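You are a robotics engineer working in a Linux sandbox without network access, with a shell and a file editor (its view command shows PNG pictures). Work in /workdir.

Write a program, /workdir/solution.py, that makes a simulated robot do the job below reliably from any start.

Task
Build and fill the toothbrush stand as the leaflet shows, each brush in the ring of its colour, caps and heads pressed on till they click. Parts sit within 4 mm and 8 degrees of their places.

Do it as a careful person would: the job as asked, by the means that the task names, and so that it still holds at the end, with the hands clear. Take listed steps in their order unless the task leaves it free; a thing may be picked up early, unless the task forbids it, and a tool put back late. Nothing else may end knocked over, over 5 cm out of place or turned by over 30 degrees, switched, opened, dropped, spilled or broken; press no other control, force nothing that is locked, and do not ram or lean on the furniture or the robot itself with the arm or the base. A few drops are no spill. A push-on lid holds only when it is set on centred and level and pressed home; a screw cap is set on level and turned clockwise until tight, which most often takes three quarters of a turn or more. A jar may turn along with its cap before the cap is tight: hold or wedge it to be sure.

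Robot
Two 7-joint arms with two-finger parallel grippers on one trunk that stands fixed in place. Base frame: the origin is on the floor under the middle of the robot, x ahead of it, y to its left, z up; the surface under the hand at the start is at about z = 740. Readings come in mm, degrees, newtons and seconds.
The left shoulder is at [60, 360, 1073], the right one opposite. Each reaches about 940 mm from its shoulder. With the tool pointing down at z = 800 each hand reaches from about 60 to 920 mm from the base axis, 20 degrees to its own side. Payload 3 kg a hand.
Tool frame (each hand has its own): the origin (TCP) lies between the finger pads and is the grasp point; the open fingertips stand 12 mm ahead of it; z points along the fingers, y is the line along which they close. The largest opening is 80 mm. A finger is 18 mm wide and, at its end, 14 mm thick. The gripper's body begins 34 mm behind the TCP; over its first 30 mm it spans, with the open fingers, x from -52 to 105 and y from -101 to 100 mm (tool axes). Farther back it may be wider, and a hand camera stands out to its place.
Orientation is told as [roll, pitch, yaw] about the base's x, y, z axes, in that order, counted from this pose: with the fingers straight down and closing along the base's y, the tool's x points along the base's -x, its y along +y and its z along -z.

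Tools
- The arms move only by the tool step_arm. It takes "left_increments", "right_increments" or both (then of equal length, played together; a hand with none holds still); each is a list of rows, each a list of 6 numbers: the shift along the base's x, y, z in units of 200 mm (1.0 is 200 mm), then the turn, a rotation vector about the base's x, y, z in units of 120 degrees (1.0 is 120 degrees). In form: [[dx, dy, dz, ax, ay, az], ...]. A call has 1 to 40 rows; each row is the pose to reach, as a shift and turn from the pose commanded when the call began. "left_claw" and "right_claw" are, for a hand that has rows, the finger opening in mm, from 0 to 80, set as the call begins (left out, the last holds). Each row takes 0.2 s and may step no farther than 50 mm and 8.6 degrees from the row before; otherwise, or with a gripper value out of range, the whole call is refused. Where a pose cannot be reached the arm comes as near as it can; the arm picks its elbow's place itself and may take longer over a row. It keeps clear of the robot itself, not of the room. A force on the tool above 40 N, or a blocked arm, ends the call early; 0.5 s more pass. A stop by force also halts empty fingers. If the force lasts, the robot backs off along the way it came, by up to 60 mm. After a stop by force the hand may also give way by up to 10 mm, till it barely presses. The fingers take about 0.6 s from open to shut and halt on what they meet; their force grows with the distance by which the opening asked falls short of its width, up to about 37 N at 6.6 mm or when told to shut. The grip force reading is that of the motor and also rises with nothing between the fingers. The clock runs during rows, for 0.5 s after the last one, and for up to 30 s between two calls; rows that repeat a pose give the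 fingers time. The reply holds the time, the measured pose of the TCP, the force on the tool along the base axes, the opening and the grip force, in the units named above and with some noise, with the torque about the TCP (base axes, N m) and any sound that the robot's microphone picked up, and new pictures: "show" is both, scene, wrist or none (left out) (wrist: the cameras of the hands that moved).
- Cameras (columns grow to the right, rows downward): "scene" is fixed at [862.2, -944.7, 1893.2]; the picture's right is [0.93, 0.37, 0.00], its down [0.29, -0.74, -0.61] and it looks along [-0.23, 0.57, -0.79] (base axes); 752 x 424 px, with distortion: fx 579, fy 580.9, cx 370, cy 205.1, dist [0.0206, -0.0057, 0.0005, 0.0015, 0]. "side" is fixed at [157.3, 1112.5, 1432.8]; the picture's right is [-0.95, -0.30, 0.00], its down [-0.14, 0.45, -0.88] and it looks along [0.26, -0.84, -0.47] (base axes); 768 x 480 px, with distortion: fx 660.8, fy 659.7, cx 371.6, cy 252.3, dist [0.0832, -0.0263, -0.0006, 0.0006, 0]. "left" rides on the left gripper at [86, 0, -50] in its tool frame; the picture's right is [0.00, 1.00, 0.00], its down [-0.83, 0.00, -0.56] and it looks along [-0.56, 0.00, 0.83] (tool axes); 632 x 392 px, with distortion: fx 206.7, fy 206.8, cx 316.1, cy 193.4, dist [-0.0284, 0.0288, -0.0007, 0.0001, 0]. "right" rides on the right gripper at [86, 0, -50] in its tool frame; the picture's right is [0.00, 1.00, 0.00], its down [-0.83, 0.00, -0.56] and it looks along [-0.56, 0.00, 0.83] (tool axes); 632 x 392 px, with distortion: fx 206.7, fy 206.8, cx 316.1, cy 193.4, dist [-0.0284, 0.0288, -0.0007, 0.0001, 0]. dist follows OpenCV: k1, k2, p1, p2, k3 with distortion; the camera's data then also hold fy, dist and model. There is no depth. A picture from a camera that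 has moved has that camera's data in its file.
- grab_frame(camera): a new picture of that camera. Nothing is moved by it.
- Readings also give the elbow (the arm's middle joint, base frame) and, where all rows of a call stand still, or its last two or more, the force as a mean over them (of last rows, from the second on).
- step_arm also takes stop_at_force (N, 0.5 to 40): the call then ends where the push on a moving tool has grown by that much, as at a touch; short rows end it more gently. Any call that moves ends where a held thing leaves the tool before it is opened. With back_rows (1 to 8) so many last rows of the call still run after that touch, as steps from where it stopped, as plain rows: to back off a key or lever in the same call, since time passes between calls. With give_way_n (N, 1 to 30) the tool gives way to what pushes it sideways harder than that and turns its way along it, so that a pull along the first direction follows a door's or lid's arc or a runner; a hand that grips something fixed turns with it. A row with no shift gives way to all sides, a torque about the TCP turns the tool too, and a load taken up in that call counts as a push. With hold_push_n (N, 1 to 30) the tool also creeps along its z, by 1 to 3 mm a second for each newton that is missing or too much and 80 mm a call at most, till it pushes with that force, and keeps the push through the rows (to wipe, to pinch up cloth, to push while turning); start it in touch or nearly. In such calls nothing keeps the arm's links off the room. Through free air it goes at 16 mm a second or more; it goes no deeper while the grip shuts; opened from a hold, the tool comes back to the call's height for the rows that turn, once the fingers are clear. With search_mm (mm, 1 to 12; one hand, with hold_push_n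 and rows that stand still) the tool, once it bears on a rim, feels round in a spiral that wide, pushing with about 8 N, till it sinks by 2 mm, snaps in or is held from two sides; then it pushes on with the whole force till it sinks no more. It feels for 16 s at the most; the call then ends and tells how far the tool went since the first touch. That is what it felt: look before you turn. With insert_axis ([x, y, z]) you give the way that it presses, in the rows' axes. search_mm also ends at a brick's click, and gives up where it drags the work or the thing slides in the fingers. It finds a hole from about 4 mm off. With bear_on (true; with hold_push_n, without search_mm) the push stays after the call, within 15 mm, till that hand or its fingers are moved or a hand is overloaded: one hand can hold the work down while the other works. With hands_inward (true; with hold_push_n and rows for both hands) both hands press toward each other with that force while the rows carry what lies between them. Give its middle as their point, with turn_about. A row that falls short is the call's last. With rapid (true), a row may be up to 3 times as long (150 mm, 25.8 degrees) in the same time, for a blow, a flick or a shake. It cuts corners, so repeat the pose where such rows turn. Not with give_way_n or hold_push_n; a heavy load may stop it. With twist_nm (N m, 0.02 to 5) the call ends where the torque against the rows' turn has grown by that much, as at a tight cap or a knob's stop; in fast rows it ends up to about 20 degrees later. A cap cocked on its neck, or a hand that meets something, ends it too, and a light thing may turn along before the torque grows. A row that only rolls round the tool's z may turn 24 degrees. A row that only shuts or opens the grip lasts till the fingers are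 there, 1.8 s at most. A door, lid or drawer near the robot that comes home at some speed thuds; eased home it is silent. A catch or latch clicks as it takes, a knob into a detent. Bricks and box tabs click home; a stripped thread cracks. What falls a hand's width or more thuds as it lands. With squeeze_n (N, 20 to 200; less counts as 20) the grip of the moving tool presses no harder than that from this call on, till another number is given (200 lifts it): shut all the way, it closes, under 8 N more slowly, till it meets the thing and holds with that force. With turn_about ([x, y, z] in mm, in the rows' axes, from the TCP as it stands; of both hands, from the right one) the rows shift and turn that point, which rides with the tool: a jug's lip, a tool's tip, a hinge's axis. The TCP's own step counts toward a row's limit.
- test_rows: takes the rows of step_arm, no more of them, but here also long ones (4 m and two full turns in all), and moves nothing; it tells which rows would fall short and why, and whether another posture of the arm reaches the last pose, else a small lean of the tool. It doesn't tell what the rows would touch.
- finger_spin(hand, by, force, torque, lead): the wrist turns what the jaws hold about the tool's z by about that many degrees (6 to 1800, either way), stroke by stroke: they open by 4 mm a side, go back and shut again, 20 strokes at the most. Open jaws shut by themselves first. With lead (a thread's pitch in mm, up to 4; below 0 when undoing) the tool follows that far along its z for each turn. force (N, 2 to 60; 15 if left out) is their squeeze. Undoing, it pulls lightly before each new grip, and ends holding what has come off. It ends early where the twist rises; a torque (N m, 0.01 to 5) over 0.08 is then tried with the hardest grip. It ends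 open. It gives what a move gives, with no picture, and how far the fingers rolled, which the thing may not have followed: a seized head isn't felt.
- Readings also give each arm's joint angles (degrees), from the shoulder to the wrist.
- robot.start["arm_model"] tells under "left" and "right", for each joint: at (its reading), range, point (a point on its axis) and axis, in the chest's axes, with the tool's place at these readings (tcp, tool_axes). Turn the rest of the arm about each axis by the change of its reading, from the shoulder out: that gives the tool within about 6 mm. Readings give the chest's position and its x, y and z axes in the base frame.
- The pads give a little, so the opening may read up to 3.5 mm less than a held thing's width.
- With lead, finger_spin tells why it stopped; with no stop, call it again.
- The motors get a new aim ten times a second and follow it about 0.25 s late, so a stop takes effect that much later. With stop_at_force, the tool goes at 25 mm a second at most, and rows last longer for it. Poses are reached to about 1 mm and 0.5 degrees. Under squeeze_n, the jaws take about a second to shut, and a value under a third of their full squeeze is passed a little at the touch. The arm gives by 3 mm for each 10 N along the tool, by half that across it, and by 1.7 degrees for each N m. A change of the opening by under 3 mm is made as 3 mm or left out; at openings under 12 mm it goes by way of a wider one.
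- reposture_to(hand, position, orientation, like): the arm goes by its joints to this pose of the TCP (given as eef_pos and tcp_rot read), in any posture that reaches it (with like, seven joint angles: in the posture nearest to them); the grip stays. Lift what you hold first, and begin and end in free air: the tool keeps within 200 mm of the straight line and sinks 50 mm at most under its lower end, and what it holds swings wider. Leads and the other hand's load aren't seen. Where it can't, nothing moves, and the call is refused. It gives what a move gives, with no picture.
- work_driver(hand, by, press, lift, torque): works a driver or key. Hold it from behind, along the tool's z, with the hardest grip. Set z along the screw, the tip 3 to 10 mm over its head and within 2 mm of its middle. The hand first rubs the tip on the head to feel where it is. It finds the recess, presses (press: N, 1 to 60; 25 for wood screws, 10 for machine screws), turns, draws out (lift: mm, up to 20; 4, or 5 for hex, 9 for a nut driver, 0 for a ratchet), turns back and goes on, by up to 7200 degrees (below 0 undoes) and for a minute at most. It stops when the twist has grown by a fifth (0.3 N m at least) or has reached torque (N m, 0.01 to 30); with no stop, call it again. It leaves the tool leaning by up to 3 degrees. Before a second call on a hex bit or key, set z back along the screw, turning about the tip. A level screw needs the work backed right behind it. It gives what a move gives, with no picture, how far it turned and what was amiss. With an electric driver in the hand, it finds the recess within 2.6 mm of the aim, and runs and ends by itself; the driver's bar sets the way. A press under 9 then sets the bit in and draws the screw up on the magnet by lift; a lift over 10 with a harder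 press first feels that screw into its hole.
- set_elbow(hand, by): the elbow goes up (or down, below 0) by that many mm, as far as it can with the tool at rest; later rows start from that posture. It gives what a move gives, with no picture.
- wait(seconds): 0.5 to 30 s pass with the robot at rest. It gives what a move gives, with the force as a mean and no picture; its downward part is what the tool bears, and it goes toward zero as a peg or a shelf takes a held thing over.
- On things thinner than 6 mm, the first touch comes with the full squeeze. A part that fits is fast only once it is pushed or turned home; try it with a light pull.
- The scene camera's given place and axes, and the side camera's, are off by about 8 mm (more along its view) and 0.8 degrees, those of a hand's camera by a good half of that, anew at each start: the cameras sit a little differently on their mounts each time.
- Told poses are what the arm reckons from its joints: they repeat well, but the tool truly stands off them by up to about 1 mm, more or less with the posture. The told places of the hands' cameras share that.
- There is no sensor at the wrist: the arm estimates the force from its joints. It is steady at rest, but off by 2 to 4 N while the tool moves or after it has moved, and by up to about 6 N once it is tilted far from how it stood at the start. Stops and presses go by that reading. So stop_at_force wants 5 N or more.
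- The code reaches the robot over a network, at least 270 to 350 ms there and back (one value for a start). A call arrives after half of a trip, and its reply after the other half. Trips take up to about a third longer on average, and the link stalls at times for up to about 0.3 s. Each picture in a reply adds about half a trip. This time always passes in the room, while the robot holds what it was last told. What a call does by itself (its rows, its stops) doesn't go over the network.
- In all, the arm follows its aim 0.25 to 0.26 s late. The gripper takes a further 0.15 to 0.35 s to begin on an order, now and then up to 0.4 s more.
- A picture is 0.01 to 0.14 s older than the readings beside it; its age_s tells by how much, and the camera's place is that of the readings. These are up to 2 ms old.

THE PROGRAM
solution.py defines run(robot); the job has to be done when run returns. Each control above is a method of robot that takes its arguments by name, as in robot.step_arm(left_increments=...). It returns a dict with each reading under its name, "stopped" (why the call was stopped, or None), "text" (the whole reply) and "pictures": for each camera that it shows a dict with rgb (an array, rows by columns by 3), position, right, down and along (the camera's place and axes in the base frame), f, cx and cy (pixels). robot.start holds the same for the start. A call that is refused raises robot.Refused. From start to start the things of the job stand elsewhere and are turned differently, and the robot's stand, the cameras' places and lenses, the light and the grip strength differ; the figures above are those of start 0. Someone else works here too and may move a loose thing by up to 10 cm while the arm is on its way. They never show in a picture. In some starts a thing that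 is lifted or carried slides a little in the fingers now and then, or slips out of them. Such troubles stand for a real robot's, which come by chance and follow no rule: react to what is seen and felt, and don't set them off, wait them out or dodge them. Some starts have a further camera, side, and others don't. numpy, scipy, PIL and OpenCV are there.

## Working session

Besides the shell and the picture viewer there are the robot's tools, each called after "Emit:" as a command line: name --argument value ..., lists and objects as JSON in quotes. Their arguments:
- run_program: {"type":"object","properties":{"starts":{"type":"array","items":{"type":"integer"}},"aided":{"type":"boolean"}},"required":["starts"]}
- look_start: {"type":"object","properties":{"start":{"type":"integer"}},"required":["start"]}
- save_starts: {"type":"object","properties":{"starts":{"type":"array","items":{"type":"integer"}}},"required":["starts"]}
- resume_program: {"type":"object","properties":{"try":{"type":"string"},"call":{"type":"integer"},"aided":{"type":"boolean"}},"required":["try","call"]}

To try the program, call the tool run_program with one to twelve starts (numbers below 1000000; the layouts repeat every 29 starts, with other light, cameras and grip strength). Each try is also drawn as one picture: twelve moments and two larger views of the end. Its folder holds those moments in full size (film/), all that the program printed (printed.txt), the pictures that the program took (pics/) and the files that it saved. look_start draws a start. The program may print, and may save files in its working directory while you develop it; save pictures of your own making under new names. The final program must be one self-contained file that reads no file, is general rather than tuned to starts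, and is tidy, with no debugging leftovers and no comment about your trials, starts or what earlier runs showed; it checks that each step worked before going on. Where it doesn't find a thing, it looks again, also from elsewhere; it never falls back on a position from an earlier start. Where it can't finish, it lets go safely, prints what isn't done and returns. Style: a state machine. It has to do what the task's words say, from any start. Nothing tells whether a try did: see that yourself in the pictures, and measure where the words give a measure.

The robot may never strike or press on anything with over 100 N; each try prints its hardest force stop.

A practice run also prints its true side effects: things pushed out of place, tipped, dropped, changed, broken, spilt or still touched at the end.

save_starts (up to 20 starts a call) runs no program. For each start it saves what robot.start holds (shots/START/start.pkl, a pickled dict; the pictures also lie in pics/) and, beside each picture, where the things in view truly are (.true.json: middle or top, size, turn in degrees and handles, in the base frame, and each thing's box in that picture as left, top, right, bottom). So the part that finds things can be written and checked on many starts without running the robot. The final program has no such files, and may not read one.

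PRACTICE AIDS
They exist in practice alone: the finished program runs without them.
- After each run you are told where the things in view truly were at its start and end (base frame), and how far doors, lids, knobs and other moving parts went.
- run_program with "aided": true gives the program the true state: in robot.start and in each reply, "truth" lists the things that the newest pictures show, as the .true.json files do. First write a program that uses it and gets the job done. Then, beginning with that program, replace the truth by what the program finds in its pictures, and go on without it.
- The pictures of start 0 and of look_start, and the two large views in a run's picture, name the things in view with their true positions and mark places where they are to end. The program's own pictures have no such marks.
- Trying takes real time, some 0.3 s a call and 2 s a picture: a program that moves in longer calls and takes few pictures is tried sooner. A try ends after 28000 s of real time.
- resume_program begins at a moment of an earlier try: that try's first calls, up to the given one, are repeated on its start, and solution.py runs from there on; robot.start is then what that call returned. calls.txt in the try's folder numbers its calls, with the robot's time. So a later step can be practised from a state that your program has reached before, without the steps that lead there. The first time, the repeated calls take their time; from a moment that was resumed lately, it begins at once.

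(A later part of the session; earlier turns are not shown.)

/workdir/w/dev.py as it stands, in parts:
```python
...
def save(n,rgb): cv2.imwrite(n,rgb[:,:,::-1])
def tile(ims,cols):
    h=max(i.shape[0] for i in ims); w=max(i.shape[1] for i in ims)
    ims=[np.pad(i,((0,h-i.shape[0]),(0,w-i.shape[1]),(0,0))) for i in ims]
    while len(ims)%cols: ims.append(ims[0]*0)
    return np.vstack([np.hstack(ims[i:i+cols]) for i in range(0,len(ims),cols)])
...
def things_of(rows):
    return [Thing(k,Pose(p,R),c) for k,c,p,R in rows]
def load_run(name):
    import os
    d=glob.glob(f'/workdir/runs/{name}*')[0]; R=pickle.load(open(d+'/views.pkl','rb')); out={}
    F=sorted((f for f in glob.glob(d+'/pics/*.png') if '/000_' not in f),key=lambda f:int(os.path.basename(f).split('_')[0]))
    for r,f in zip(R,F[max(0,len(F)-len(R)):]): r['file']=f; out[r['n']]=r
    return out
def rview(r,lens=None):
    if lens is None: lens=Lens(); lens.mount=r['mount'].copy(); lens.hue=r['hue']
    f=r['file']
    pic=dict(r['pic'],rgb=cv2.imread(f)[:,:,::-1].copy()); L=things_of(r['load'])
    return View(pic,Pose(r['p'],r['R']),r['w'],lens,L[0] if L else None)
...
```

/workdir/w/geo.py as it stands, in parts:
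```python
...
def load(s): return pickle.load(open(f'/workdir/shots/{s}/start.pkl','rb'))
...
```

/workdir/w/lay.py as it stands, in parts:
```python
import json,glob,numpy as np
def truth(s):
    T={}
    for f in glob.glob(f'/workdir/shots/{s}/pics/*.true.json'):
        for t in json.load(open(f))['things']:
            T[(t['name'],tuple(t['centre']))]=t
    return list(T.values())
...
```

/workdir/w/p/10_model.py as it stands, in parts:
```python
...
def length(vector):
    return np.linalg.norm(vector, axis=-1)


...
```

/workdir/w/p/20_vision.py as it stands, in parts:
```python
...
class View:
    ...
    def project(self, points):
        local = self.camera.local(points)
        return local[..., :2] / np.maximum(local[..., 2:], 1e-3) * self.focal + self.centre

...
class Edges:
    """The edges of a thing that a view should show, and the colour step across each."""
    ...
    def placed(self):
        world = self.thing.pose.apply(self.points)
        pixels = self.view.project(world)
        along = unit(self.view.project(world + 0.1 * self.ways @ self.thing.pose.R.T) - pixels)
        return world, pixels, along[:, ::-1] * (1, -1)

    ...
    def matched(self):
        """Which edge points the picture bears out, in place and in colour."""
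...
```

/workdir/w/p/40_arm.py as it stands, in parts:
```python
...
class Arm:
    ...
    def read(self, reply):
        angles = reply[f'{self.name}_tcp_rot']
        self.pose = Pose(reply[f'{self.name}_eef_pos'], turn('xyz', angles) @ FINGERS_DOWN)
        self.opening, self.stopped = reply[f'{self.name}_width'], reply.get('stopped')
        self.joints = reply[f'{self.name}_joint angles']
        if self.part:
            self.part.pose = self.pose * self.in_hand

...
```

```bash
cd /workdir/w; cat dev.py; cat v1.py; cat t3.py; cat ed.py
```

```text
import glob, pickle, sys, time
for _f in sorted(glob.glob('/workdir/w/p/*.py')): exec(compile(open(_f).read(),_f,'exec'))
np.set_printoptions(suppress=True,linewidth=200,precision=2)
def rpy(r): return Rotation.from_euler('xyz',r,degrees=True).as_matrix()@np.diag([-1.,1,-1])
def lenses(M=None):
    L={h:Lens() for h in('left','right')}
    for h in M or (): L[h].mount=M[h].copy()
    return L
def mkview(d,mounts): return View(d['pic'],Pose(d['pos'],rpy(d['rot'])),d.get('w',80),mounts[d['hand']])
KN={'bamboo base':'base','brush shelf':'shelf','pin cap':'cap','rinsing cup':'cup','sand timer':'timer','side board':'board','toothpaste dispenser':'dispenser'}
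def from_truth(T,fixtures=True):
    S=[]
    for t in T:
        n=t['name']; col='white'
        if n in KN: k=KN[n]
        else: col,_,k=n.split()
        S.append(Thing(k,upright(t['centre'][0],t['centre'][1],t['foot_top_z'][0],t['yaw']),col))
    if fixtures:
        B=[t for t in S if t.kind=='board']
        if len(B)==2: S.append(Thing('holder',upright(*(B[0].pose.p+B[1].pose.p)[:2]/2,740,B[0].pose.yaw)))
        for t in [t for t in S if t.kind=='shelf']: S.append(Thing('rest',upright(*t.pose.p[:2],740,t.pose.yaw)))
        H={t.colour:t for t in S if t.kind=='handle'}
        if len(H)==4:
            d=H['blue'].pose.p-H['green'].pose.p; yaw=np.degrees(np.arctan2(d[1],d[0])); c=np.mean([t.pose.p for t in H.values()],0)
            P=upright(c[0],c[1],740,yaw)*Pose((0,-20,0)); S=[t for t in S if t.kind!='head']; S.append(Thing('rack',P))
            for x,col in zip((-75,-25,25,75),('blue','pink','orange','green')): S.append(Thing('head',P*Pose((x,-29,6)),col))
    return S
def overlay(view,things,scene,f=3,crop=None,gain=1.25):
    im=np.clip(view.image*gain*(0.6+0.4*view.usable[...,None]),0,255).astype(np.uint8)
    im=cv2.resize(im,None,fx=f,fy=f,interpolation=cv2.INTER_CUBIC)
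    for t in things:
        e=Edges(view,t,scene)
        if not len(e.points): continue
        for u,ok in zip(e.placed()[1],e.matched()):
            c=tuple(int(v) for v in np.round((u+.5)*f-.5)); cv2.circle(im,c,1,(0,255,0) if ok else (255,0,0),-1)
    if crop is not None: im=im[max(0,int(crop[1]*f)):int(crop[3]*f),max(0,int(crop[0]*f)):int(crop[2]*f)]
    return im
def save(n,rgb): cv2.imwrite(n,rgb[:,:,::-1])
def tile(ims,cols):
    h=max(i.shape[0] for i in ims); w=max(i.shape[1] for i in ims)
    ims=[np.pad(i,((0,h-i.shape[0]),(0,w-i.shape[1]),(0,0))) for i in ims]
    while len(ims)%cols: ims.append(ims[0]*0)
    return np.vstack([np.hstack(ims[i:i+cols]) for i in range(0,len(ims),cols)])
def run_data(s):
    D=pickle.load(open(f'/workdir/runs/008_start{s}/D.pkl','rb')); T={}
    for d in D:
        if d['tag']=='survey':
            for t in d['truth']: T[(t['name'],tuple(t['centre']))]=t
    return D,list(T.values())
def things_of(rows):
    return [Thing(k,Pose(p,R),c) for k,c,p,R in rows]
def load_run(name):
    import os
    d=glob.glob(f'/workdir/runs/{name}*')[0]; R=pickle.load(open(d+'/views.pkl','rb')); out={}
    F=sorted((f for f in glob.glob(d+'/pics/*.png') if '/000_' not in f),key=lambda f:int(os.path.basename(f).split('_')[0]))
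    for r,f in zip(R,F[max(0,len(F)-len(R)):]): r['file']=f; out[r['n']]=r
    return out
def rview(r,lens=None):
    if lens is None: lens=Lens(); lens.mount=r['mount'].copy(); lens.hue=r['hue']
    f=r['file']
    pic=dict(r['pic'],rgb=cv2.imread(f)[:,:,::-1].copy()); L=things_of(r['load'])
    return View(pic,Pose(r['p'],r['R']),r['w'],lens,L[0] if L else None)
def zoom(view,things,scene,at,half=(70,50),f=4):
    u=view.project(np.asarray(at,float)); u=np.clip(u,half,view.size-np.array(half))
    return overlay(view,things,scene,f,(u[0]-half[0],u[1]-half[1],u[0]+half[0],u[1]+half[1]))
from dev import *
ims=[]
for a in sys.argv[1:]:
    if '_' in a: R=load_run(a); continue
    r=R[int(a)]; v=rview(r); S=things_of(r['scene'])
    at=v.load[0].centre if v.load else v.tool.apply((0,0,30))
    near=[t for t in S if length(t.centre-at)<t.radius+60]
    im=zoom(v,near+v.load,S,at,(65,60),4); cv2.putText(im,f"{a} {r['state']}",(4,14),0,.5,(255,255,0)); ims.append(im)
save('a.png',tile(ims,3))
from dev import *
import geo
D=pickle.load(open('../runs/005_start8/D.pkl','rb'))
C=pickle.load(open('c8.pkl','rb')); S=from_truth(geo.truth(8))
V=[mkview(d,C) for d in D]
good=lambda: {t:STANDING for t in S if t.kind in('base','shelf','cup','cap','board','timer')}
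F={
'holder':(lambda a,b,h:[box(0,h,a,b,'dark')],[55,34,17]),
'rack':(lambda a,y0,y1,h,yb,hb:[box(0,h,a,(y1-y0)/2,'dark',0,(y0+y1)/2),box(0,hb,a,(y1-yb)/2,'dark',0,(y1+yb)/2)],[100,-45,45,6,6,26]),
'rest':(lambda a,b,h:[box(0,h,a,b,'dark')]+[box(h,17,5,b,'dark',x) for x in(-52,52)],[115,25,5]),
'shelf':(lambda a,b,z0,z1,ro,ri,rp,xp:[box(z0,z1,a,b,'wood')]+[disc(z1,rp,'hole',x) for x in(-xp,xp)]+[disc(z1,ro,c,x) for c,x in RINGS.items()]+[disc(z1+.05,ri,'hole',x) for x in RINGS.values()],[136,22,0,10,19,13.7,4.6,122]),
'board':(lambda a,b,h,r,h2,r2,h3:[box(0,h,a,b,'wood'),rod(h,h2,r,r,'steel'),rod(h2,h3,r,r2,'steel')],[5,22,58,4,74,3,78]),
'cap':(lambda z0,h,r0,r1:[rod(z0,h,r0,r1,'white')],[0,14,10,10]),
'cup':(lambda z0,h,r0,r1:[rod(z0,h,r0,r1,'white')],[0,70,27,22]),
'timer':(lambda z0,z1,z2,z3,r,rg:[rod(z0,z1,r,r,'yellow'),rod(z1,z2,rg,rg,'glass'),rod(z2,z3,r,r,'yellow')],[0,13,55,68,12,11]),
'dispenser':(lambda z1,z2,z3,z4,r,r2,r3:[rod(0,z1,r,r,'white'),rod(z1,z2,r,r,'teal'),rod(z2,z3,r,r,'white'),rod(z3,z4,r2,r3,'teal')],[22,38,78,98,15.4,15.2,14]),
'handle':(lambda r,z1,z2,r1,r2,z3,r3,rs,z4,zb,rb,yb:[rod(0,12,r,r,'white'),rod(12,z1,r,r,COL),rod(z1,z2,r1,r2,'white'),rod(z2,z3,r2,r3,'white'),rod(z3,z4,rs,rs,'steel'),rod(11,yb,rb,rb,'white',z=zb,R=TO_FRONT)],[12.9,92,102,12.7,11.5,112,8,2.1,128,81,5,13.5]),
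'head':(lambda z0,r,z1,r1,z2,r2,r3,zd,rd,yd,yb,rb:[rod(z0,z1,r,r,COL),rod(z1,z2,r1,r2,'white'),rod(z2,54,r2,r3,'white'),rod(-yd,3,rd,rd,'white',z=zd,R=TO_FRONT),rod(3,yb,rb,rb,'white',z=zd,R=TO_FRONT)],[0,7.5,16,7.3,30,3.8,3,57.5,6.5,3,11,5.5]),
'base':(lambda a,b,z0,r1,r2,r3,sa,sb,rb,rb2,zb:[box(z0,18,a,b,'wood'),disc(18,r1,'hole',-28,-36),disc(18,r2,'hole',28,-36)]+[disc(18,r3,'hole',x,40) for x in RINGS.values()]+[box(18,18.05,sa,sb,'hole',x,40) for x in(-122,122)]+[rod(18,zb,rb,rb2,'grey',x,-36) for x in(-96,96)],[140,72,0,16,12.45,13.5,5.9,22.8,23,23,25]),
}
def build(t,f,x):
    global COL; COL=t.colour; t.solids=f(*x)
for k in('holder','rack','rest'):
    for t in S:
        if t.kind==k: build(t,*F[k])
adjust(V,good(),S,(4,3,2,1.5),True); print(C)
for k in sys.argv[1:]:
    f,x=F[k]; x=np.array(x,float); Ts=[t for t in S if t.kind==k][:2]
    VS=[sorted([v for v in V if v.shows(t.centre[None])[0]],key=lambda v:length(v.eye-t.centre))[:9] for t in Ts]
    near=[[o for o in S if length(o.centre-t.centre)<o.radius+t.radius+20] for t in Ts]
    def cost(x,reach):
        c=[]
        for t,vs,sc in zip(Ts,VS,near):
            build(t,f,x)
            for v in vs:
                e=Edges(v,t,sc)
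                if len(e.points):
                    fo,g,_,_=e.measure(reach); c.append(np.where(fo,np.log1p((g/.4)**2),np.log1p((reach/.4)**2)))
        return np.concatenate(c).mean()
    for st,reach in((2,6),(1,4),(.5,3),(.25,2),(.12,2)):
        for t,vs in zip(Ts,VS): build(t,f,x); adjust(vs,{t:STANDING},S,(reach,2))
        b=cost(x,reach)
        for i in range(len(x)):
            for s in(st,-st):
                n=0
                while n<4:
                    y=x.copy(); y[i]+=s
                    try: c=cost(y,reach)
                    except Exception: break
                    if c<b-1e-3: x,b=y,c; n+=1
                    else: break
                if n: break
    for t in Ts: build(t,f,x)
    print(k,dict(zip(f.__code__.co_varnames,np.round(x,2).tolist())),round(b,2),[ (t.pose.p,round(t.pose.yaw,1)) for t in Ts],flush=True)
def sub(f,a,b):
    f='/workdir/w/p/'+f; s=open(f).read(); assert s.count(a)==1,(f,s.count(a),a); open(f,'w').write(s.replace(a,b))
def method(f,name,text):
    import re
    f='/workdir/w/p/'+f; s=open(f).read()
    m=re.search(r'^( *)def '+name+r'\(.*?(?=^\1(?:def |@|class |# ---)|^(?:def |class |@|# ---|[A-Z_]+ ?[=,])|\Z)',s,re.S|re.M); assert m,name
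    old=m.group(0); tail=old[len(old.rstrip('\n')):]
    open(f,'w').write(s[:m.start()]+text.strip('\n')+tail+s[m.end():])
```

```bash
cd /workdir/runs; grep -n -B14 -A16 SLIPPED 013_start101/log.txt | cut -c1-220; echo; grep -n -B10 -A14 SLIPPED 013_start103/log.txt | cut -c1-220; tail -12 013_start101/log.txt | cut -c1-200; grep -n "#19[6-9]\|^19[6-9]" 013_start101/calls.txt | cut -c1-400
```

```text
253-   #192 t406 r n15 [ 598.6 -251.9  884.4] h-47/14 e[-0.7  0.  -0.2] 0.2 F[-1.0, -1.3, -1.4] w31.7 q3:-67    LOOK
254-  fit blue head v1 d(tool)[-0.12, 0.39, 0.12] r[-0. -0.  0.] -> [ 599.7 -251.8  745.9] y-91.8 l0.0 q0.90/127 c0.62
255-   #193 t407 r n3 [ 600.1 -251.6  834.5] h-47/14 e[ 0.4  0.2 -0. ] 0.2 F[-3.1, -1.4, -2.3] w31.7 q3:-58    LOOK
256-  fit blue head v1 d(tool)[-0.34, -0.35, 0.53] r[ 0. -0.  0.] -> [ 599.7 -252.4  745.5] y-91.8 l0.0 q0.82/130 c0.63
257-  fit blue head v2 d(tool)[0.05, 0.13, 0.09] r[-0. -0.  0.] -> [ 599.8 -252.3  745.4] y-91.9 l0.0 q0.90/255 c0.63
258-== grasp #193 ('head', 'pink', -78.0) 
259-   #194 t409 r n1 [ 600.4 -253.1  828.7] h-47/14 e[ 0.6 -0.8  0.2] 0.4 F[-2.9, -1.7, -1.4] w31.7 q3:-57    
260-   #195 t412 r n13 [ 599.5 -251.5  783.6] h-47/14 e[-0.3  0.8 -0. ] 0.1 F[-1.1, -0.5, 0.2] w31.7 q3:-50 {'stop_at_force': 10}   
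261-   #196 t413 r n1 [ 599.5 -251.5  783.8] h-47/14 e[0.  0.  0.2] 0.1 F[-0.9, 0.3, -0.3] w31.7 q3:-50    LOOK
262-  fit blue head v1 d(tool)[-0.51, 0.43, -0.09] r[0. 0. 0.] -> [ 600.4 -252.3  745.6] y-91.9 l0.0 q0.72/138 c0.31
263-  fit blue head v3 d(tool)[0.57, -0.24, -0.26] r[-0. -0.  0.] -> [ 599.8 -252.   745.7] y-91.9 l0.0 q0.84/394 c0.49
264-   #197 t415 r n2 [ 599.5 -251.5  783.8] h-47/14 e[0. 0. 0.] 0.0 F[-0.9, 0.2, -0.2] w8.9 q3:-50 {'squeeze_n': 200}   LOOK
265-  fit blue head v1 d(tool)[-0.05, 0.32, -0.01] r[-0.2 -0.   0.3] -> [ 600.1 -251.8  745.7] y-92.1 l0.2 q0.64/102 c0.11
266-== carry #197 ('head', 'pink', -78.0) 
267:   SLIPPED [ 719.1 -544.7  817.6] 0.0 stopped in row 22 (right hand): the held thing left the tool; the commanded pose is now the measured one
268-== slipped #198 ('head', 'pink', -78.0) 
269-   #199 t423 r n1 [ 719.3 -545.1  858. ] h-47/15 e[ 0.2 -0.4  0.4] 0.2 F[-3.2, -1.6, -1.6] w79.5 q3:-51    
270-== find #199 ('head', 'pink', -78.0) 
271-   #201 t426 r n10 [ 718.3 -536.4  955.1] h-80/20 e[0.2 0.1 0.1] 0.2 F[0.0, 1.0, -1.7] w79.5 q3:-50    LOOK
272-   #203 t431 r n19 [ 712.5 -551.5  954.7] h40/20 e[-0.3 -0.3 -0.3] 0.2 F[-1.1, 0.9, -2.0] w79.5 q3:-43    LOOK
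273-   #205 t435 r n11 [ 721.7 -553.8  954.8] h100/20 e[ 0.5  0.4 -0.2] 0.1 F[-3.3, -0.2, 0.7] w79.5 q3:-36    LOOK
274-  search head 0.15 [ 705.7 -491.1  740. ] y3.5 l0.0 0.4s
275-== skip #205 ('head', 'pink', -78.0) 
276-== finish #205 ('head', 'pink', -78.0) 
277-   #206 t440 r n18 [ 359.  -680.1 1090.5] h-20/0 e[-1.  -0.1  0.5] 0.3 F[-2.6, 0.3, -0.6] w79.5 q3:-48    

150-  fit cup v2 d(tool)[-0.03, -0.1, 0.09] r[-0.  0.  0.] -> [439.5 277.4 739.8] y-14.0 l0.0 q0.55/248 c0.96
151-== grasp #111 ('cup', 'white', -96) 
152-   #112 t244 l n1 [439.6 277.8 828.4] h1/0 e[0.1 0.4 0.7] 0.3 F[2.0, 0.6, -0.1] w67.0 q3:18    
153-   #113 t246 l n8 [439.9 277.8 802.3] h1/0 e[0.4 0.4 0.1] 0.2 F[1.0, 0.7, 1.8] w67.0 q3:13 {'stop_at_force': 10}   
154-   #114 t247 l n1 [439.8 277.5 801.4] h1/0 e[-0.1 -0.3 -0.9] 0.0 F[0.8, 0.5, 1.5] w67.0 q3:13    LOOK
155-  fit cup v1 d(tool)[0.73, -0.02, -0.39] r[ 0. -0.  0.] -> [438.7 277.4 740.2] y-14.0 l0.0 q0.38/124 c0.81
156-  fit cup v3 d(tool)[0.34, -0.02, -0.25] r[-0.  0.  0.] -> [439.1 277.4 740.1] y-14.0 l0.0 q0.52/372 c0.90
157-   #115 t249 l n2 [439.8 277.6 801.3] h1/0 e[ 0.   0.1 -0.1] 0.0 F[0.7, 0.6, 1.5] w46.2 q3:13 {'squeeze_n': 25}   LOOK
158-  fit cup v1 d(tool)[-0.01, 0.81, -0.0] r[-0.  0. -0.] -> [439.1 278.2 740.1] y-14.0 l0.0 q0.22/82 c0.79
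159-== carry #115 ('cup', 'white', -96) 
160:   SLIPPED [530.7 414.5 842.1] 31.2 stopped in row 10 (left hand): the held thing left the tool; the commanded pose is now the measured one
161-== slipped #116 ('cup', 'white', -96) 
162-   #117 t254 l n1 [530.7 414.8 882.4] h1/0 e[0.  0.3 0.3] 0.2 F[2.4, 0.9, -1.7] w80.0 q3:15    
163-== find #117 ('cup', 'white', -96) 
164-   #119 t256 l n6 [520.9 414.4 955.1] h-0/20 e[ 0.2 -0.6  0.1] 0.3 F[-0.8, 0.1, 0.3] w80.0 q3:15    LOOK
165-   #121 t260 l n11 [525.2 422.9 954.7] h-60/20 e[-0.   0.1 -0.3] 0.3 F[0.3, -1.4, 0.6] w80.0 q3:17    LOOK
166-   #123 t263 l n11 [534.2 423.3 955. ] h-120/20 e[-0.   0.5 -0. ] 0.3 F[1.2, -0.3, 1.1] w80.0 q3:13    LOOK
167-  search cup 0.89 [506.3 381.7 740. ] y-5.7 l0.0 0.3s
168-   #125 t267 l n8 [506.3 381.3 870.1] h-150/0 e[-0.  -0.4  0.1] 0.3 F[0.6, 0.9, 0.0] w80.0 q3:12    LOOK
169-   #126 t268 l n3 [505.8 381.4 803.1] h-150/0 e[-0.5 -0.3 -0.9] 0.4 F[0.3, 0.7, 0.0] w80.0 q3:9    LOOK
170-   #127 t270 l n2 [506.1 381.8 870.4] h-150/0 e[-0.2  0.1  0.4] 0.5 F[-0.7, -0.6, -0.3] w80.0 q3:14    
171-   #129 t273 l n11 [506.3 382.2 870.4] h-90/0 e[-0.   0.5  0.4] 0.3 F[-0.3, 1.1, 1.0] w80.0 q3:9    LOOK
172-   #130 t275 l n3 [506.9 381.7 803.5] h-90/0 e[ 0.6  0.  -0.5] 0.2 F[1.0, 0.0, 0.2] w80.0 q3:7    LOOK
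173-   #131 t276 l n2 [506.  381.4 869.5] h-90/0 e[-0.3 -0.3 -0.5] 0.1 F[0.0, -0.1, 0.0] w80.0 q3:10    
174-   #133 t279 l n11 [506.7 381.5 871. ] h-30/0 e[ 0.4 -0.2  1. ] 0.3 F[-0.3, 0.8, 0.1] w80.0 q3:6    LOOK
== carry #197 ('head', 'pink', -78.0) 
   SLIPPED [ 719.1 -544.7  817.6] 0.0 stopped in row 22 (right hand): the held thing left the tool; the commanded pose is now the measured one
== slipped #198 ('head', 'pink', -78.0) 
   #199 t423 r n1 [ 719.3 -545.1  858. ] h-47/15 e[ 0.2 -0.4  0.4] 0.2 F[-3.2, -1.6, -1.6] w79.5 q3:-51    
== find #199 ('head', 'pink', -78.0) 
   #201 t426 r n10 [ 718.3 -536.4  955.1] h-80/20 e[0.2 0.1 0.1] 0.2 F[0.0, 1.0, -1.7] w79.5 q3:-50    LOOK
   #203 t431 r n19 [ 712.5 -551.5  954.7] h40/20 e[-0.3 -0.3 -0.3] 0.2 F[-1.1, 0.9, -2.0] w79.5 q3:-43    LOOK
   #205 t435 r n11 [ 721.7 -553.8  954.8] h100/20 e[ 0.5  0.4 -0.2] 0.1 F[-3.3, -0.2, 0.7] w79.5 q3:-36    LOOK
  search head 0.15 [ 705.7 -491.1  740. ] y3.5 l0.0 0.4s
== skip #205 ('head', 'pink', -78.0) 
== finish #205 ('head', 'pink', -78.0) 
   #206 t440 r n18 [ 359.  -680.1 1090.5] h-20/0 e[-1.  -0.1  0.5] 0.3 F[-2.6, 0.3, -0.6] w79.5 q3:-48    
196:196 413.1 s step_arm
197:197 415.0 s step_arm
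198:198 421.3 s step_arm
199:199 422.9 s step_arm
```

View /workdir/runs/013_start101/film.png

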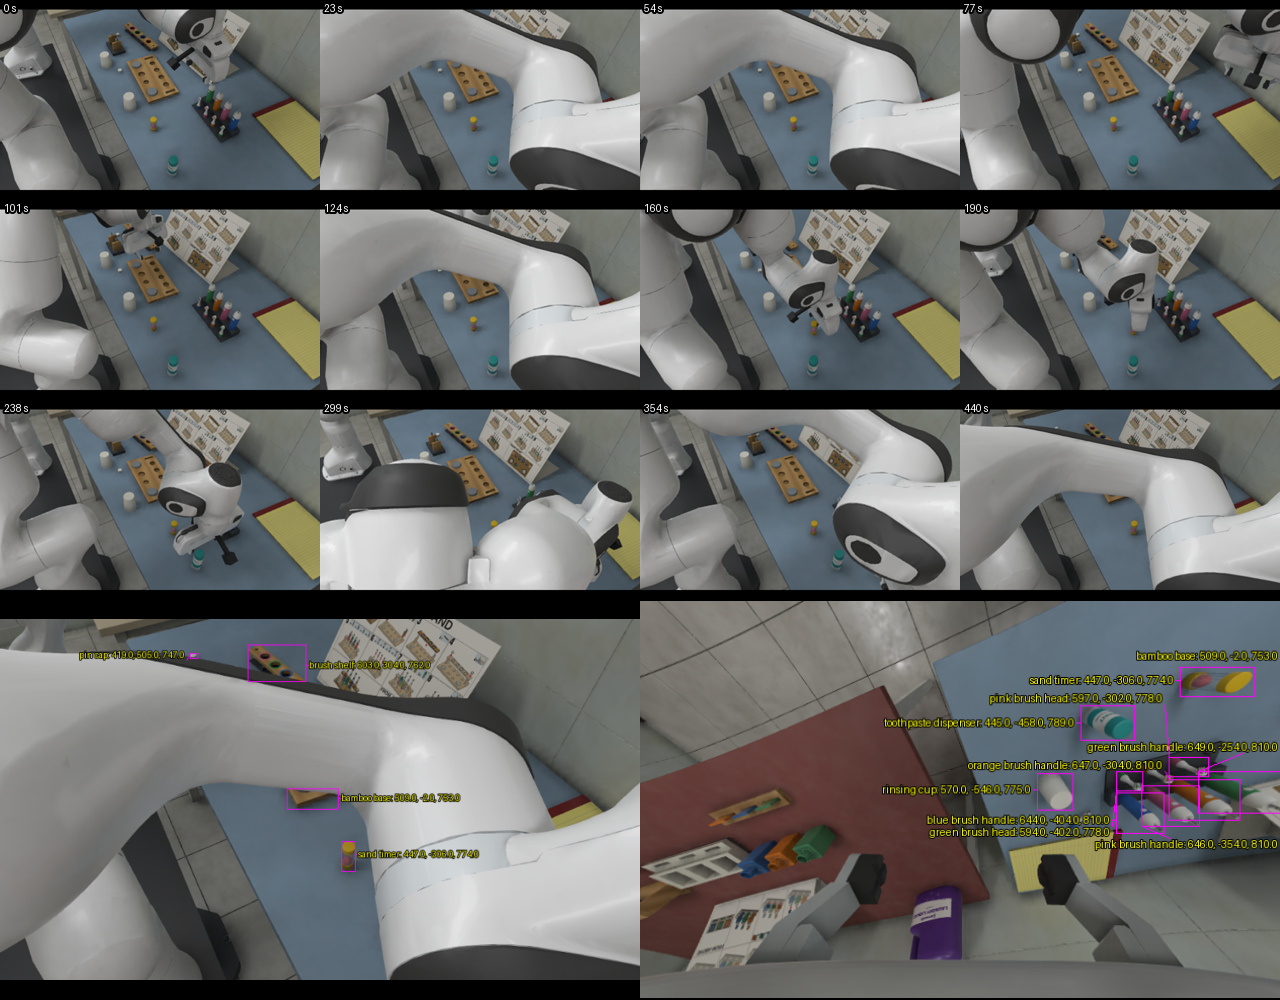

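```bash
cd /workdir/w; cat > s1.py <<'E'
from dev import *
R=load_run('013_start101')
ims=[cv2.imread(R[n]['file'])[:,:,::-1] for n in (197,201,203,205)]
save('a.png',tile([np.clip(i*1.3,0,255).astype(np.uint8) for i in ims],2))
for t in R[205]['truth']: print(t)
E
python3 s1.py | cut -c1-300; ls /workdir/runs/013_start101
```

```text
{'name': 'bamboo base', 'centre': [509.0, -2.0, 753.0], 'size': [280.0, 144.0, 27.0], 'yaw': -95.0, 'tilt': 0, 'foot_top_z': [740.0, 767.0]}
{'name': 'side board', 'centre': [448.0, 316.0, 784.0], 'size': [10.0, 44.0, 78.0], 'yaw': -91.0, 'tilt': 0, 'foot_top_z': [745.0, 823.0]}
{'name': 'rinsing cup', 'centre': [570.0, -546.0, 775.0], 'size': [54.0, 54.0, 70.0], 'yaw': -114.0, 'tilt': 0, 'foot_top_z': [740.0, 810.0]}
{'name': 'side board', 'centre': [447.0, 256.0, 784.0], 'size': [10.0, 44.0, 78.0], 'yaw': -91.0, 'tilt': 0, 'foot_top_z': [745.0, 823.0]}
{'name': 'rinsing cup', 'centre': [359.0, 184.0, 775.0], 'size': [54.0, 54.0, 70.0], 'yaw': 112.0, 'tilt': 0, 'foot_top_z': [740.0, 810.0]}
{'name': 'brush shelf', 'centre': [603.0, 304.0, 762.0], 'size': [272.0, 44.0, 10.0], 'yaw': -81.0, 'tilt': 0, 'foot_top_z': [757.0, 767.0]}
{'name': 'pink brush handle', 'centre': [646.0, -354.0, 810.0], 'size': [26.0, 26.0, 128.0], 'yaw': -92.0, 'tilt': 0, 'foot_top_z': [746.0, 874.0]}
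{'name': 'green brush handle', 'centre': [649.0, -254.0, 810.0], 'size': [26.0, 26.0, 128.0], 'yaw': -92.0, 'tilt': 0, 'foot_top_z': [746.0, 874.0]}
{'name': 'blue brush handle', 'centre': [644.0, -404.0, 810.0], 'size': [26.0, 26.0, 128.0], 'yaw': -92.0, 'tilt': 0, 'foot_top_z': [746.0, 874.0]}
{'name': 'orange brush handle', 'centre': [647.0, -304.0, 810.0], 'size': [26.0, 26.0, 128.0], 'yaw': -92.0, 'tilt': 0, 'foot_top_z': [746.0, 874.0]}
{'name': 'toothpaste dispenser', 'centre': [445.0, -458.0, 789.0], 'size': [31.0, 31.0, 98.0], 'yaw': -74.0, 'tilt': 0, 'foot_top_z': [740.0, 838.0]}
{'name': 'sand timer', 'centre': [447.0, -306.0, 774.0], 'size': [24.0, 24.0, 68.0], 'yaw': 40.0, 'tilt': 0, 'foot_top_z': [740.0, 808.0]}
{'name': 'pin cap', 'centre': [419.0, 505.0, 747.0], 'size': [20.0, 20.0, 14.0], 'yaw': -92.0, 'tilt': 0, 'foot_top_z': [740.0, 754.0]}
{'name': 'pin cap', 'centre': [503.0, 389.0, 747.0], 'size': [20.0, 20.0, 14.0], 'yaw': -61.0, 'tilt': 0, 'foot_top_z': [740.0, 754.0]}
{'name': 'pink brush head', 'centre': [597.0, -302.0, 778.0], 'size': [15.0, 18.0, 64.0], 'yaw': -92.0, 'tilt': 0, 'foot_top_z': [746.0, 809.0]}
{'name': 'green brush head', 'centre': [594.0, -402.0, 778.0], 'size': [15.0, 18.0, 64.0], 'yaw': -92.0, 'tilt': 0, 'foot_top_z': [746.0, 809.0]}
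calls.txt
film
film.png
log.txt
pics
printed.txt
solution.py
states
views.pkl
```

View /workdir/w/a.png

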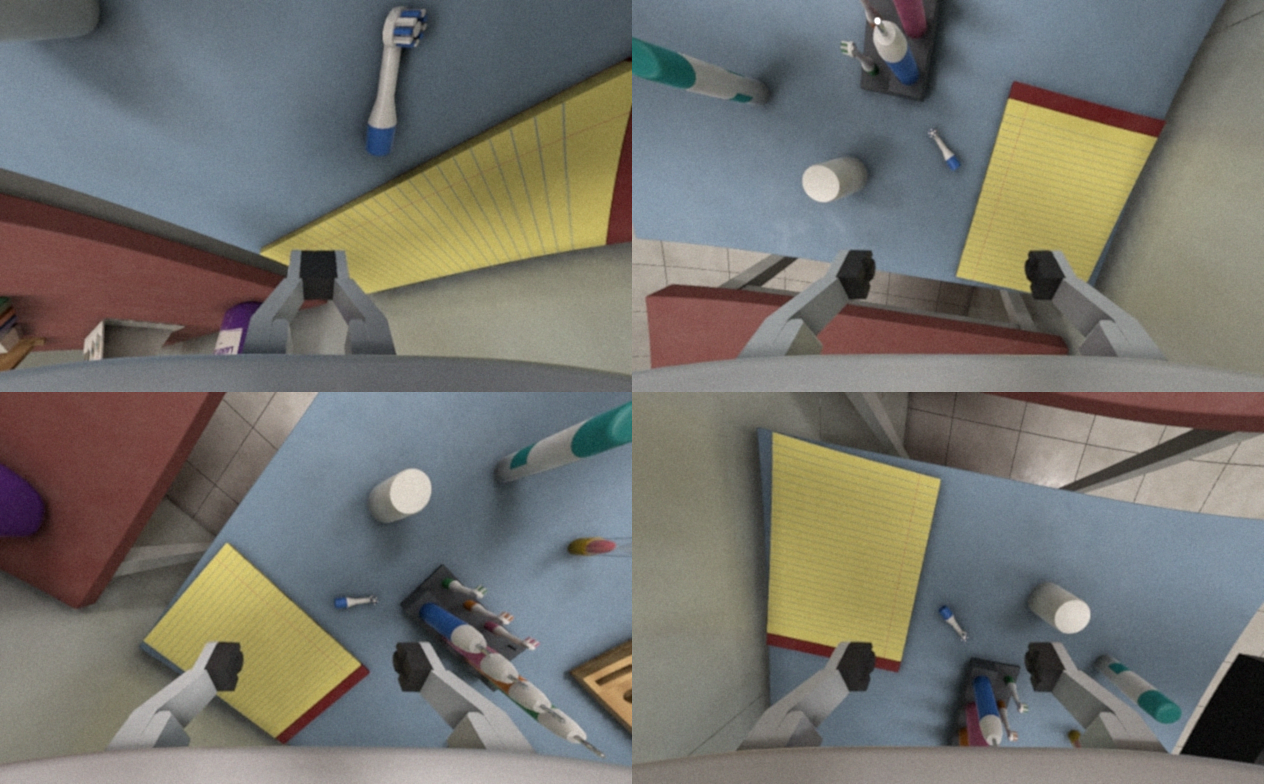

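```bash
cd /workdir/w; ls /workdir/runs/013_start103/pics | head -14 | tr '\n' ' '; ls /workdir/runs/013_start103/pics | tail -3 | tr '\n' ' '; cat /workdir/runs/013_start103/pics/001_*.json; python3 - <<'E'
import re
s=open('dev.py').read()
a=s.index("    for r,f in zip(R,F["); b=s.index("    return out\ndef rview")
s=s[:a]+'''    import json
    J=[json.load(open(f[:-4]+'.json')) for f in F]; i=0
    for r in R:
        for k in range(i,len(F)):
            if np.abs(np.array(J[k]['position'])-np.array(r['pic']['position'])).max()<0.06: i=k+1; r['file']=F[k]; out[r['n']]=r; break
'''+s[b:]
open('dev.py','w').write(s)
E
cat > s1.py <<'E'
from dev import *
for run in ('013_start101','013_start103'):
    R=load_run(run); print(len(R))
    for k,g in itertools.groupby(R.values(),key=lambda r:r['state']+str([l[0] for l in r['load']])): print(k,[r['n'] for r in g],end='; ')
E
python3 s1.py
```

```text
000_left.json 000_left.png 000_right.json 000_right.png 000_scene.json 000_scene.png 000_side.json 000_side.png 004_left.json 004_left.png 006_left.json 006_left.png 007_left.json 007_left.png 325_left.png 326_left.json 326_left.png 105
survey[] [4, 5, 6, 7, 8, 10, 11, 12, 13, 14, 19, 20, 21, 22, 24, 25, 26, 27]; refine[] [31, 33, 35, 37, 41, 43, 45, 47]; approach[] [50, 51]; grasp[] [54, 55]; carry['timer'] [56]; align['timer'] [57]; verify[] [61, 62]; orbit timer[] [64, 65, 68, 69, 72, 73, 76, 77, 80, 81]; approach[] [84, 85]; grasp[] [88, 89]; carry['dispenser'] [90]; align['dispenser'] [91]; verify[] [96, 97]; orbit dispenser[] [99, 100, 103, 104, 107, 108, 111, 112, 115, 116]; approach[] [120, 121]; grasp[] [124, 125]; carry['cup'] [126]; align['cup'] [127]; verify[] [131, 132]; orbit cup[] [134, 135, 138, 139, 142, 143, 146, 147, 150, 151]; approach[] [155, 156]; grasp[]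 [159, 160]; carry['cap'] [161]; align['cap'] [162]; verify[] [167, 168]; orbit cap[] [170, 171, 174, 175, 178, 179, 182, 183, 186, 187]; approach[] [192, 193]; grasp[] [196, 197]; find[] [201, 203, 205]; 141
survey[] [4, 5, 6, 7, 8, 10, 11, 12, 13, 14]; refine[] [18, 20, 22, 24, 28, 30, 32, 34]; approach[] [37, 38]; grasp[] [41, 42]; carry['timer'] [43]; align['timer'] [44]; verify[] [49, 50]; orbit timer[] [52, 53, 56, 57, 60, 61, 64, 65, 68, 69]; approach[] [72, 73]; grasp[] [76, 77]; carry['dispenser'] [78]; align['dispenser'] [79]; verify[] [85, 86]; orbit dispenser[] [88, 89, 92, 93, 96, 97, 100, 101, 104, 105]; approach[] [110, 111]; grasp[] [114, 115]; find[] [119, 121, 123]; orbit cup[] [125, 126, 129, 130, 133, 134, 137, 138, 141, 142]; approach[] [145, 146]; grasp[] [149, 150]; carry['cap'] [151]; align['cap'] [152]; verify[] [158, 159]; orbit cap[] [161, 162, 165, 166, 169, 170, 173, 174, 177, 178]; approach[] [182, 183]; grasp[] [186, 187]; carry['head'] [188]; align['head'] [189]; verify[] [196, 197]; orbit head[] [200, 201, 204, 205, 208, 209, 212, 213]; approach[] [216, 217]; grasp[] [220, 221]; carry['handle'] [222]; align['handle'] [223]; verify[] [227, 228]; orbit handle[] [230, 231, 234, 235, 238, 239, 242, 243, 246, 247]; approach[] [251, 252]; grasp[] [255, 256]; carry['board'] [257]; align['board'] [258]; verify[] [263, 264]; orbit board[] [266, 267, 270, 271, 274, 275, 278, 279, 282, 283]; cat: '/workdir/runs/013_start103/pics/001_*.json': No such file or directory
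```

```bash
cd /workdir/w; cat > s2.py <<'E'
from dev import *
R=load_run(sys.argv[1]); ims=[]
for a in sys.argv[2:]:
    k,ns=a.split(':')
    for n in map(int,ns.split(',')):
        r=R[n]; v=rview(r); S=things_of(r['scene'])
        t=min([t for t in S+v.load if t.kind==k],key=lambda t:length(t.centre-v.tool.p))
        u=v.project(t.points); c=(u.min(0)+u.max(0))/2; h=max(30,(u.max(0)-u.min(0)).max()/2+8); f=200/h
        M=np.array([[f,0,200-f*c[0]],[0,f,200-f*c[1]]]); im=cv2.warpAffine(np.clip(v.image*1.35,0,255),M,(400,400),flags=cv2.INTER_CUBIC).clip(0,255).astype(np.uint8)
        e=Edges(v,t,S)
        if len(e.points):
          for p,ok in zip(e.placed()[1],e.matched()): cv2.circle(im,tuple(int(x) for x in np.round(M@np.r_[p,1])),1,(0,255,0) if ok else (255,0,0),-1)
        cv2.putText(im,f"{n}",(4,14),0,.5,(255,255,0)); ims.append(im)
save('a.png',tile(ims,4))
E
python3 s2.py 013_start103 timer:52,53,43,44 dispenser:88,89,78,79 cup:125,126,114,115
```

```text
(no output)
```

View /workdir/w/a.png

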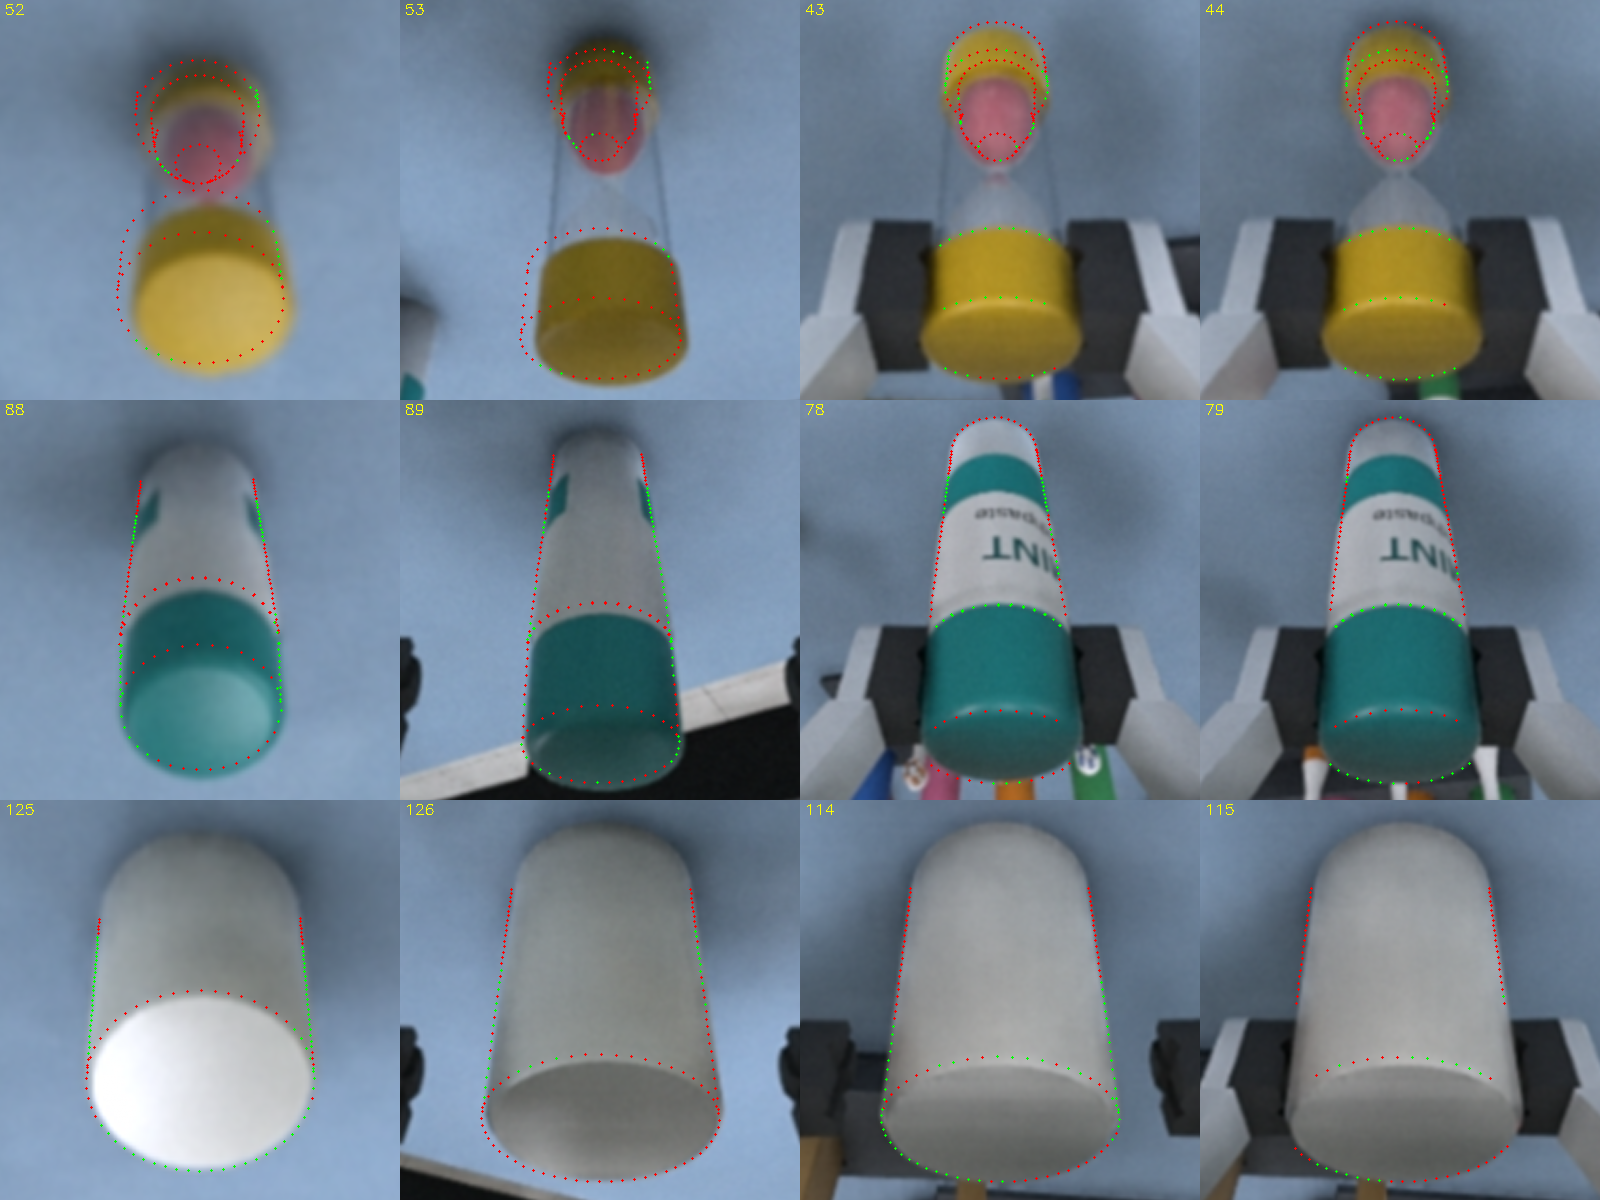

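```bash
cd /workdir/w; python3 s2.py 013_start103 head:201,205,209,188 handle:231,235,239,222 cap:161,162 board:267,257
```

```text
(no output)
```

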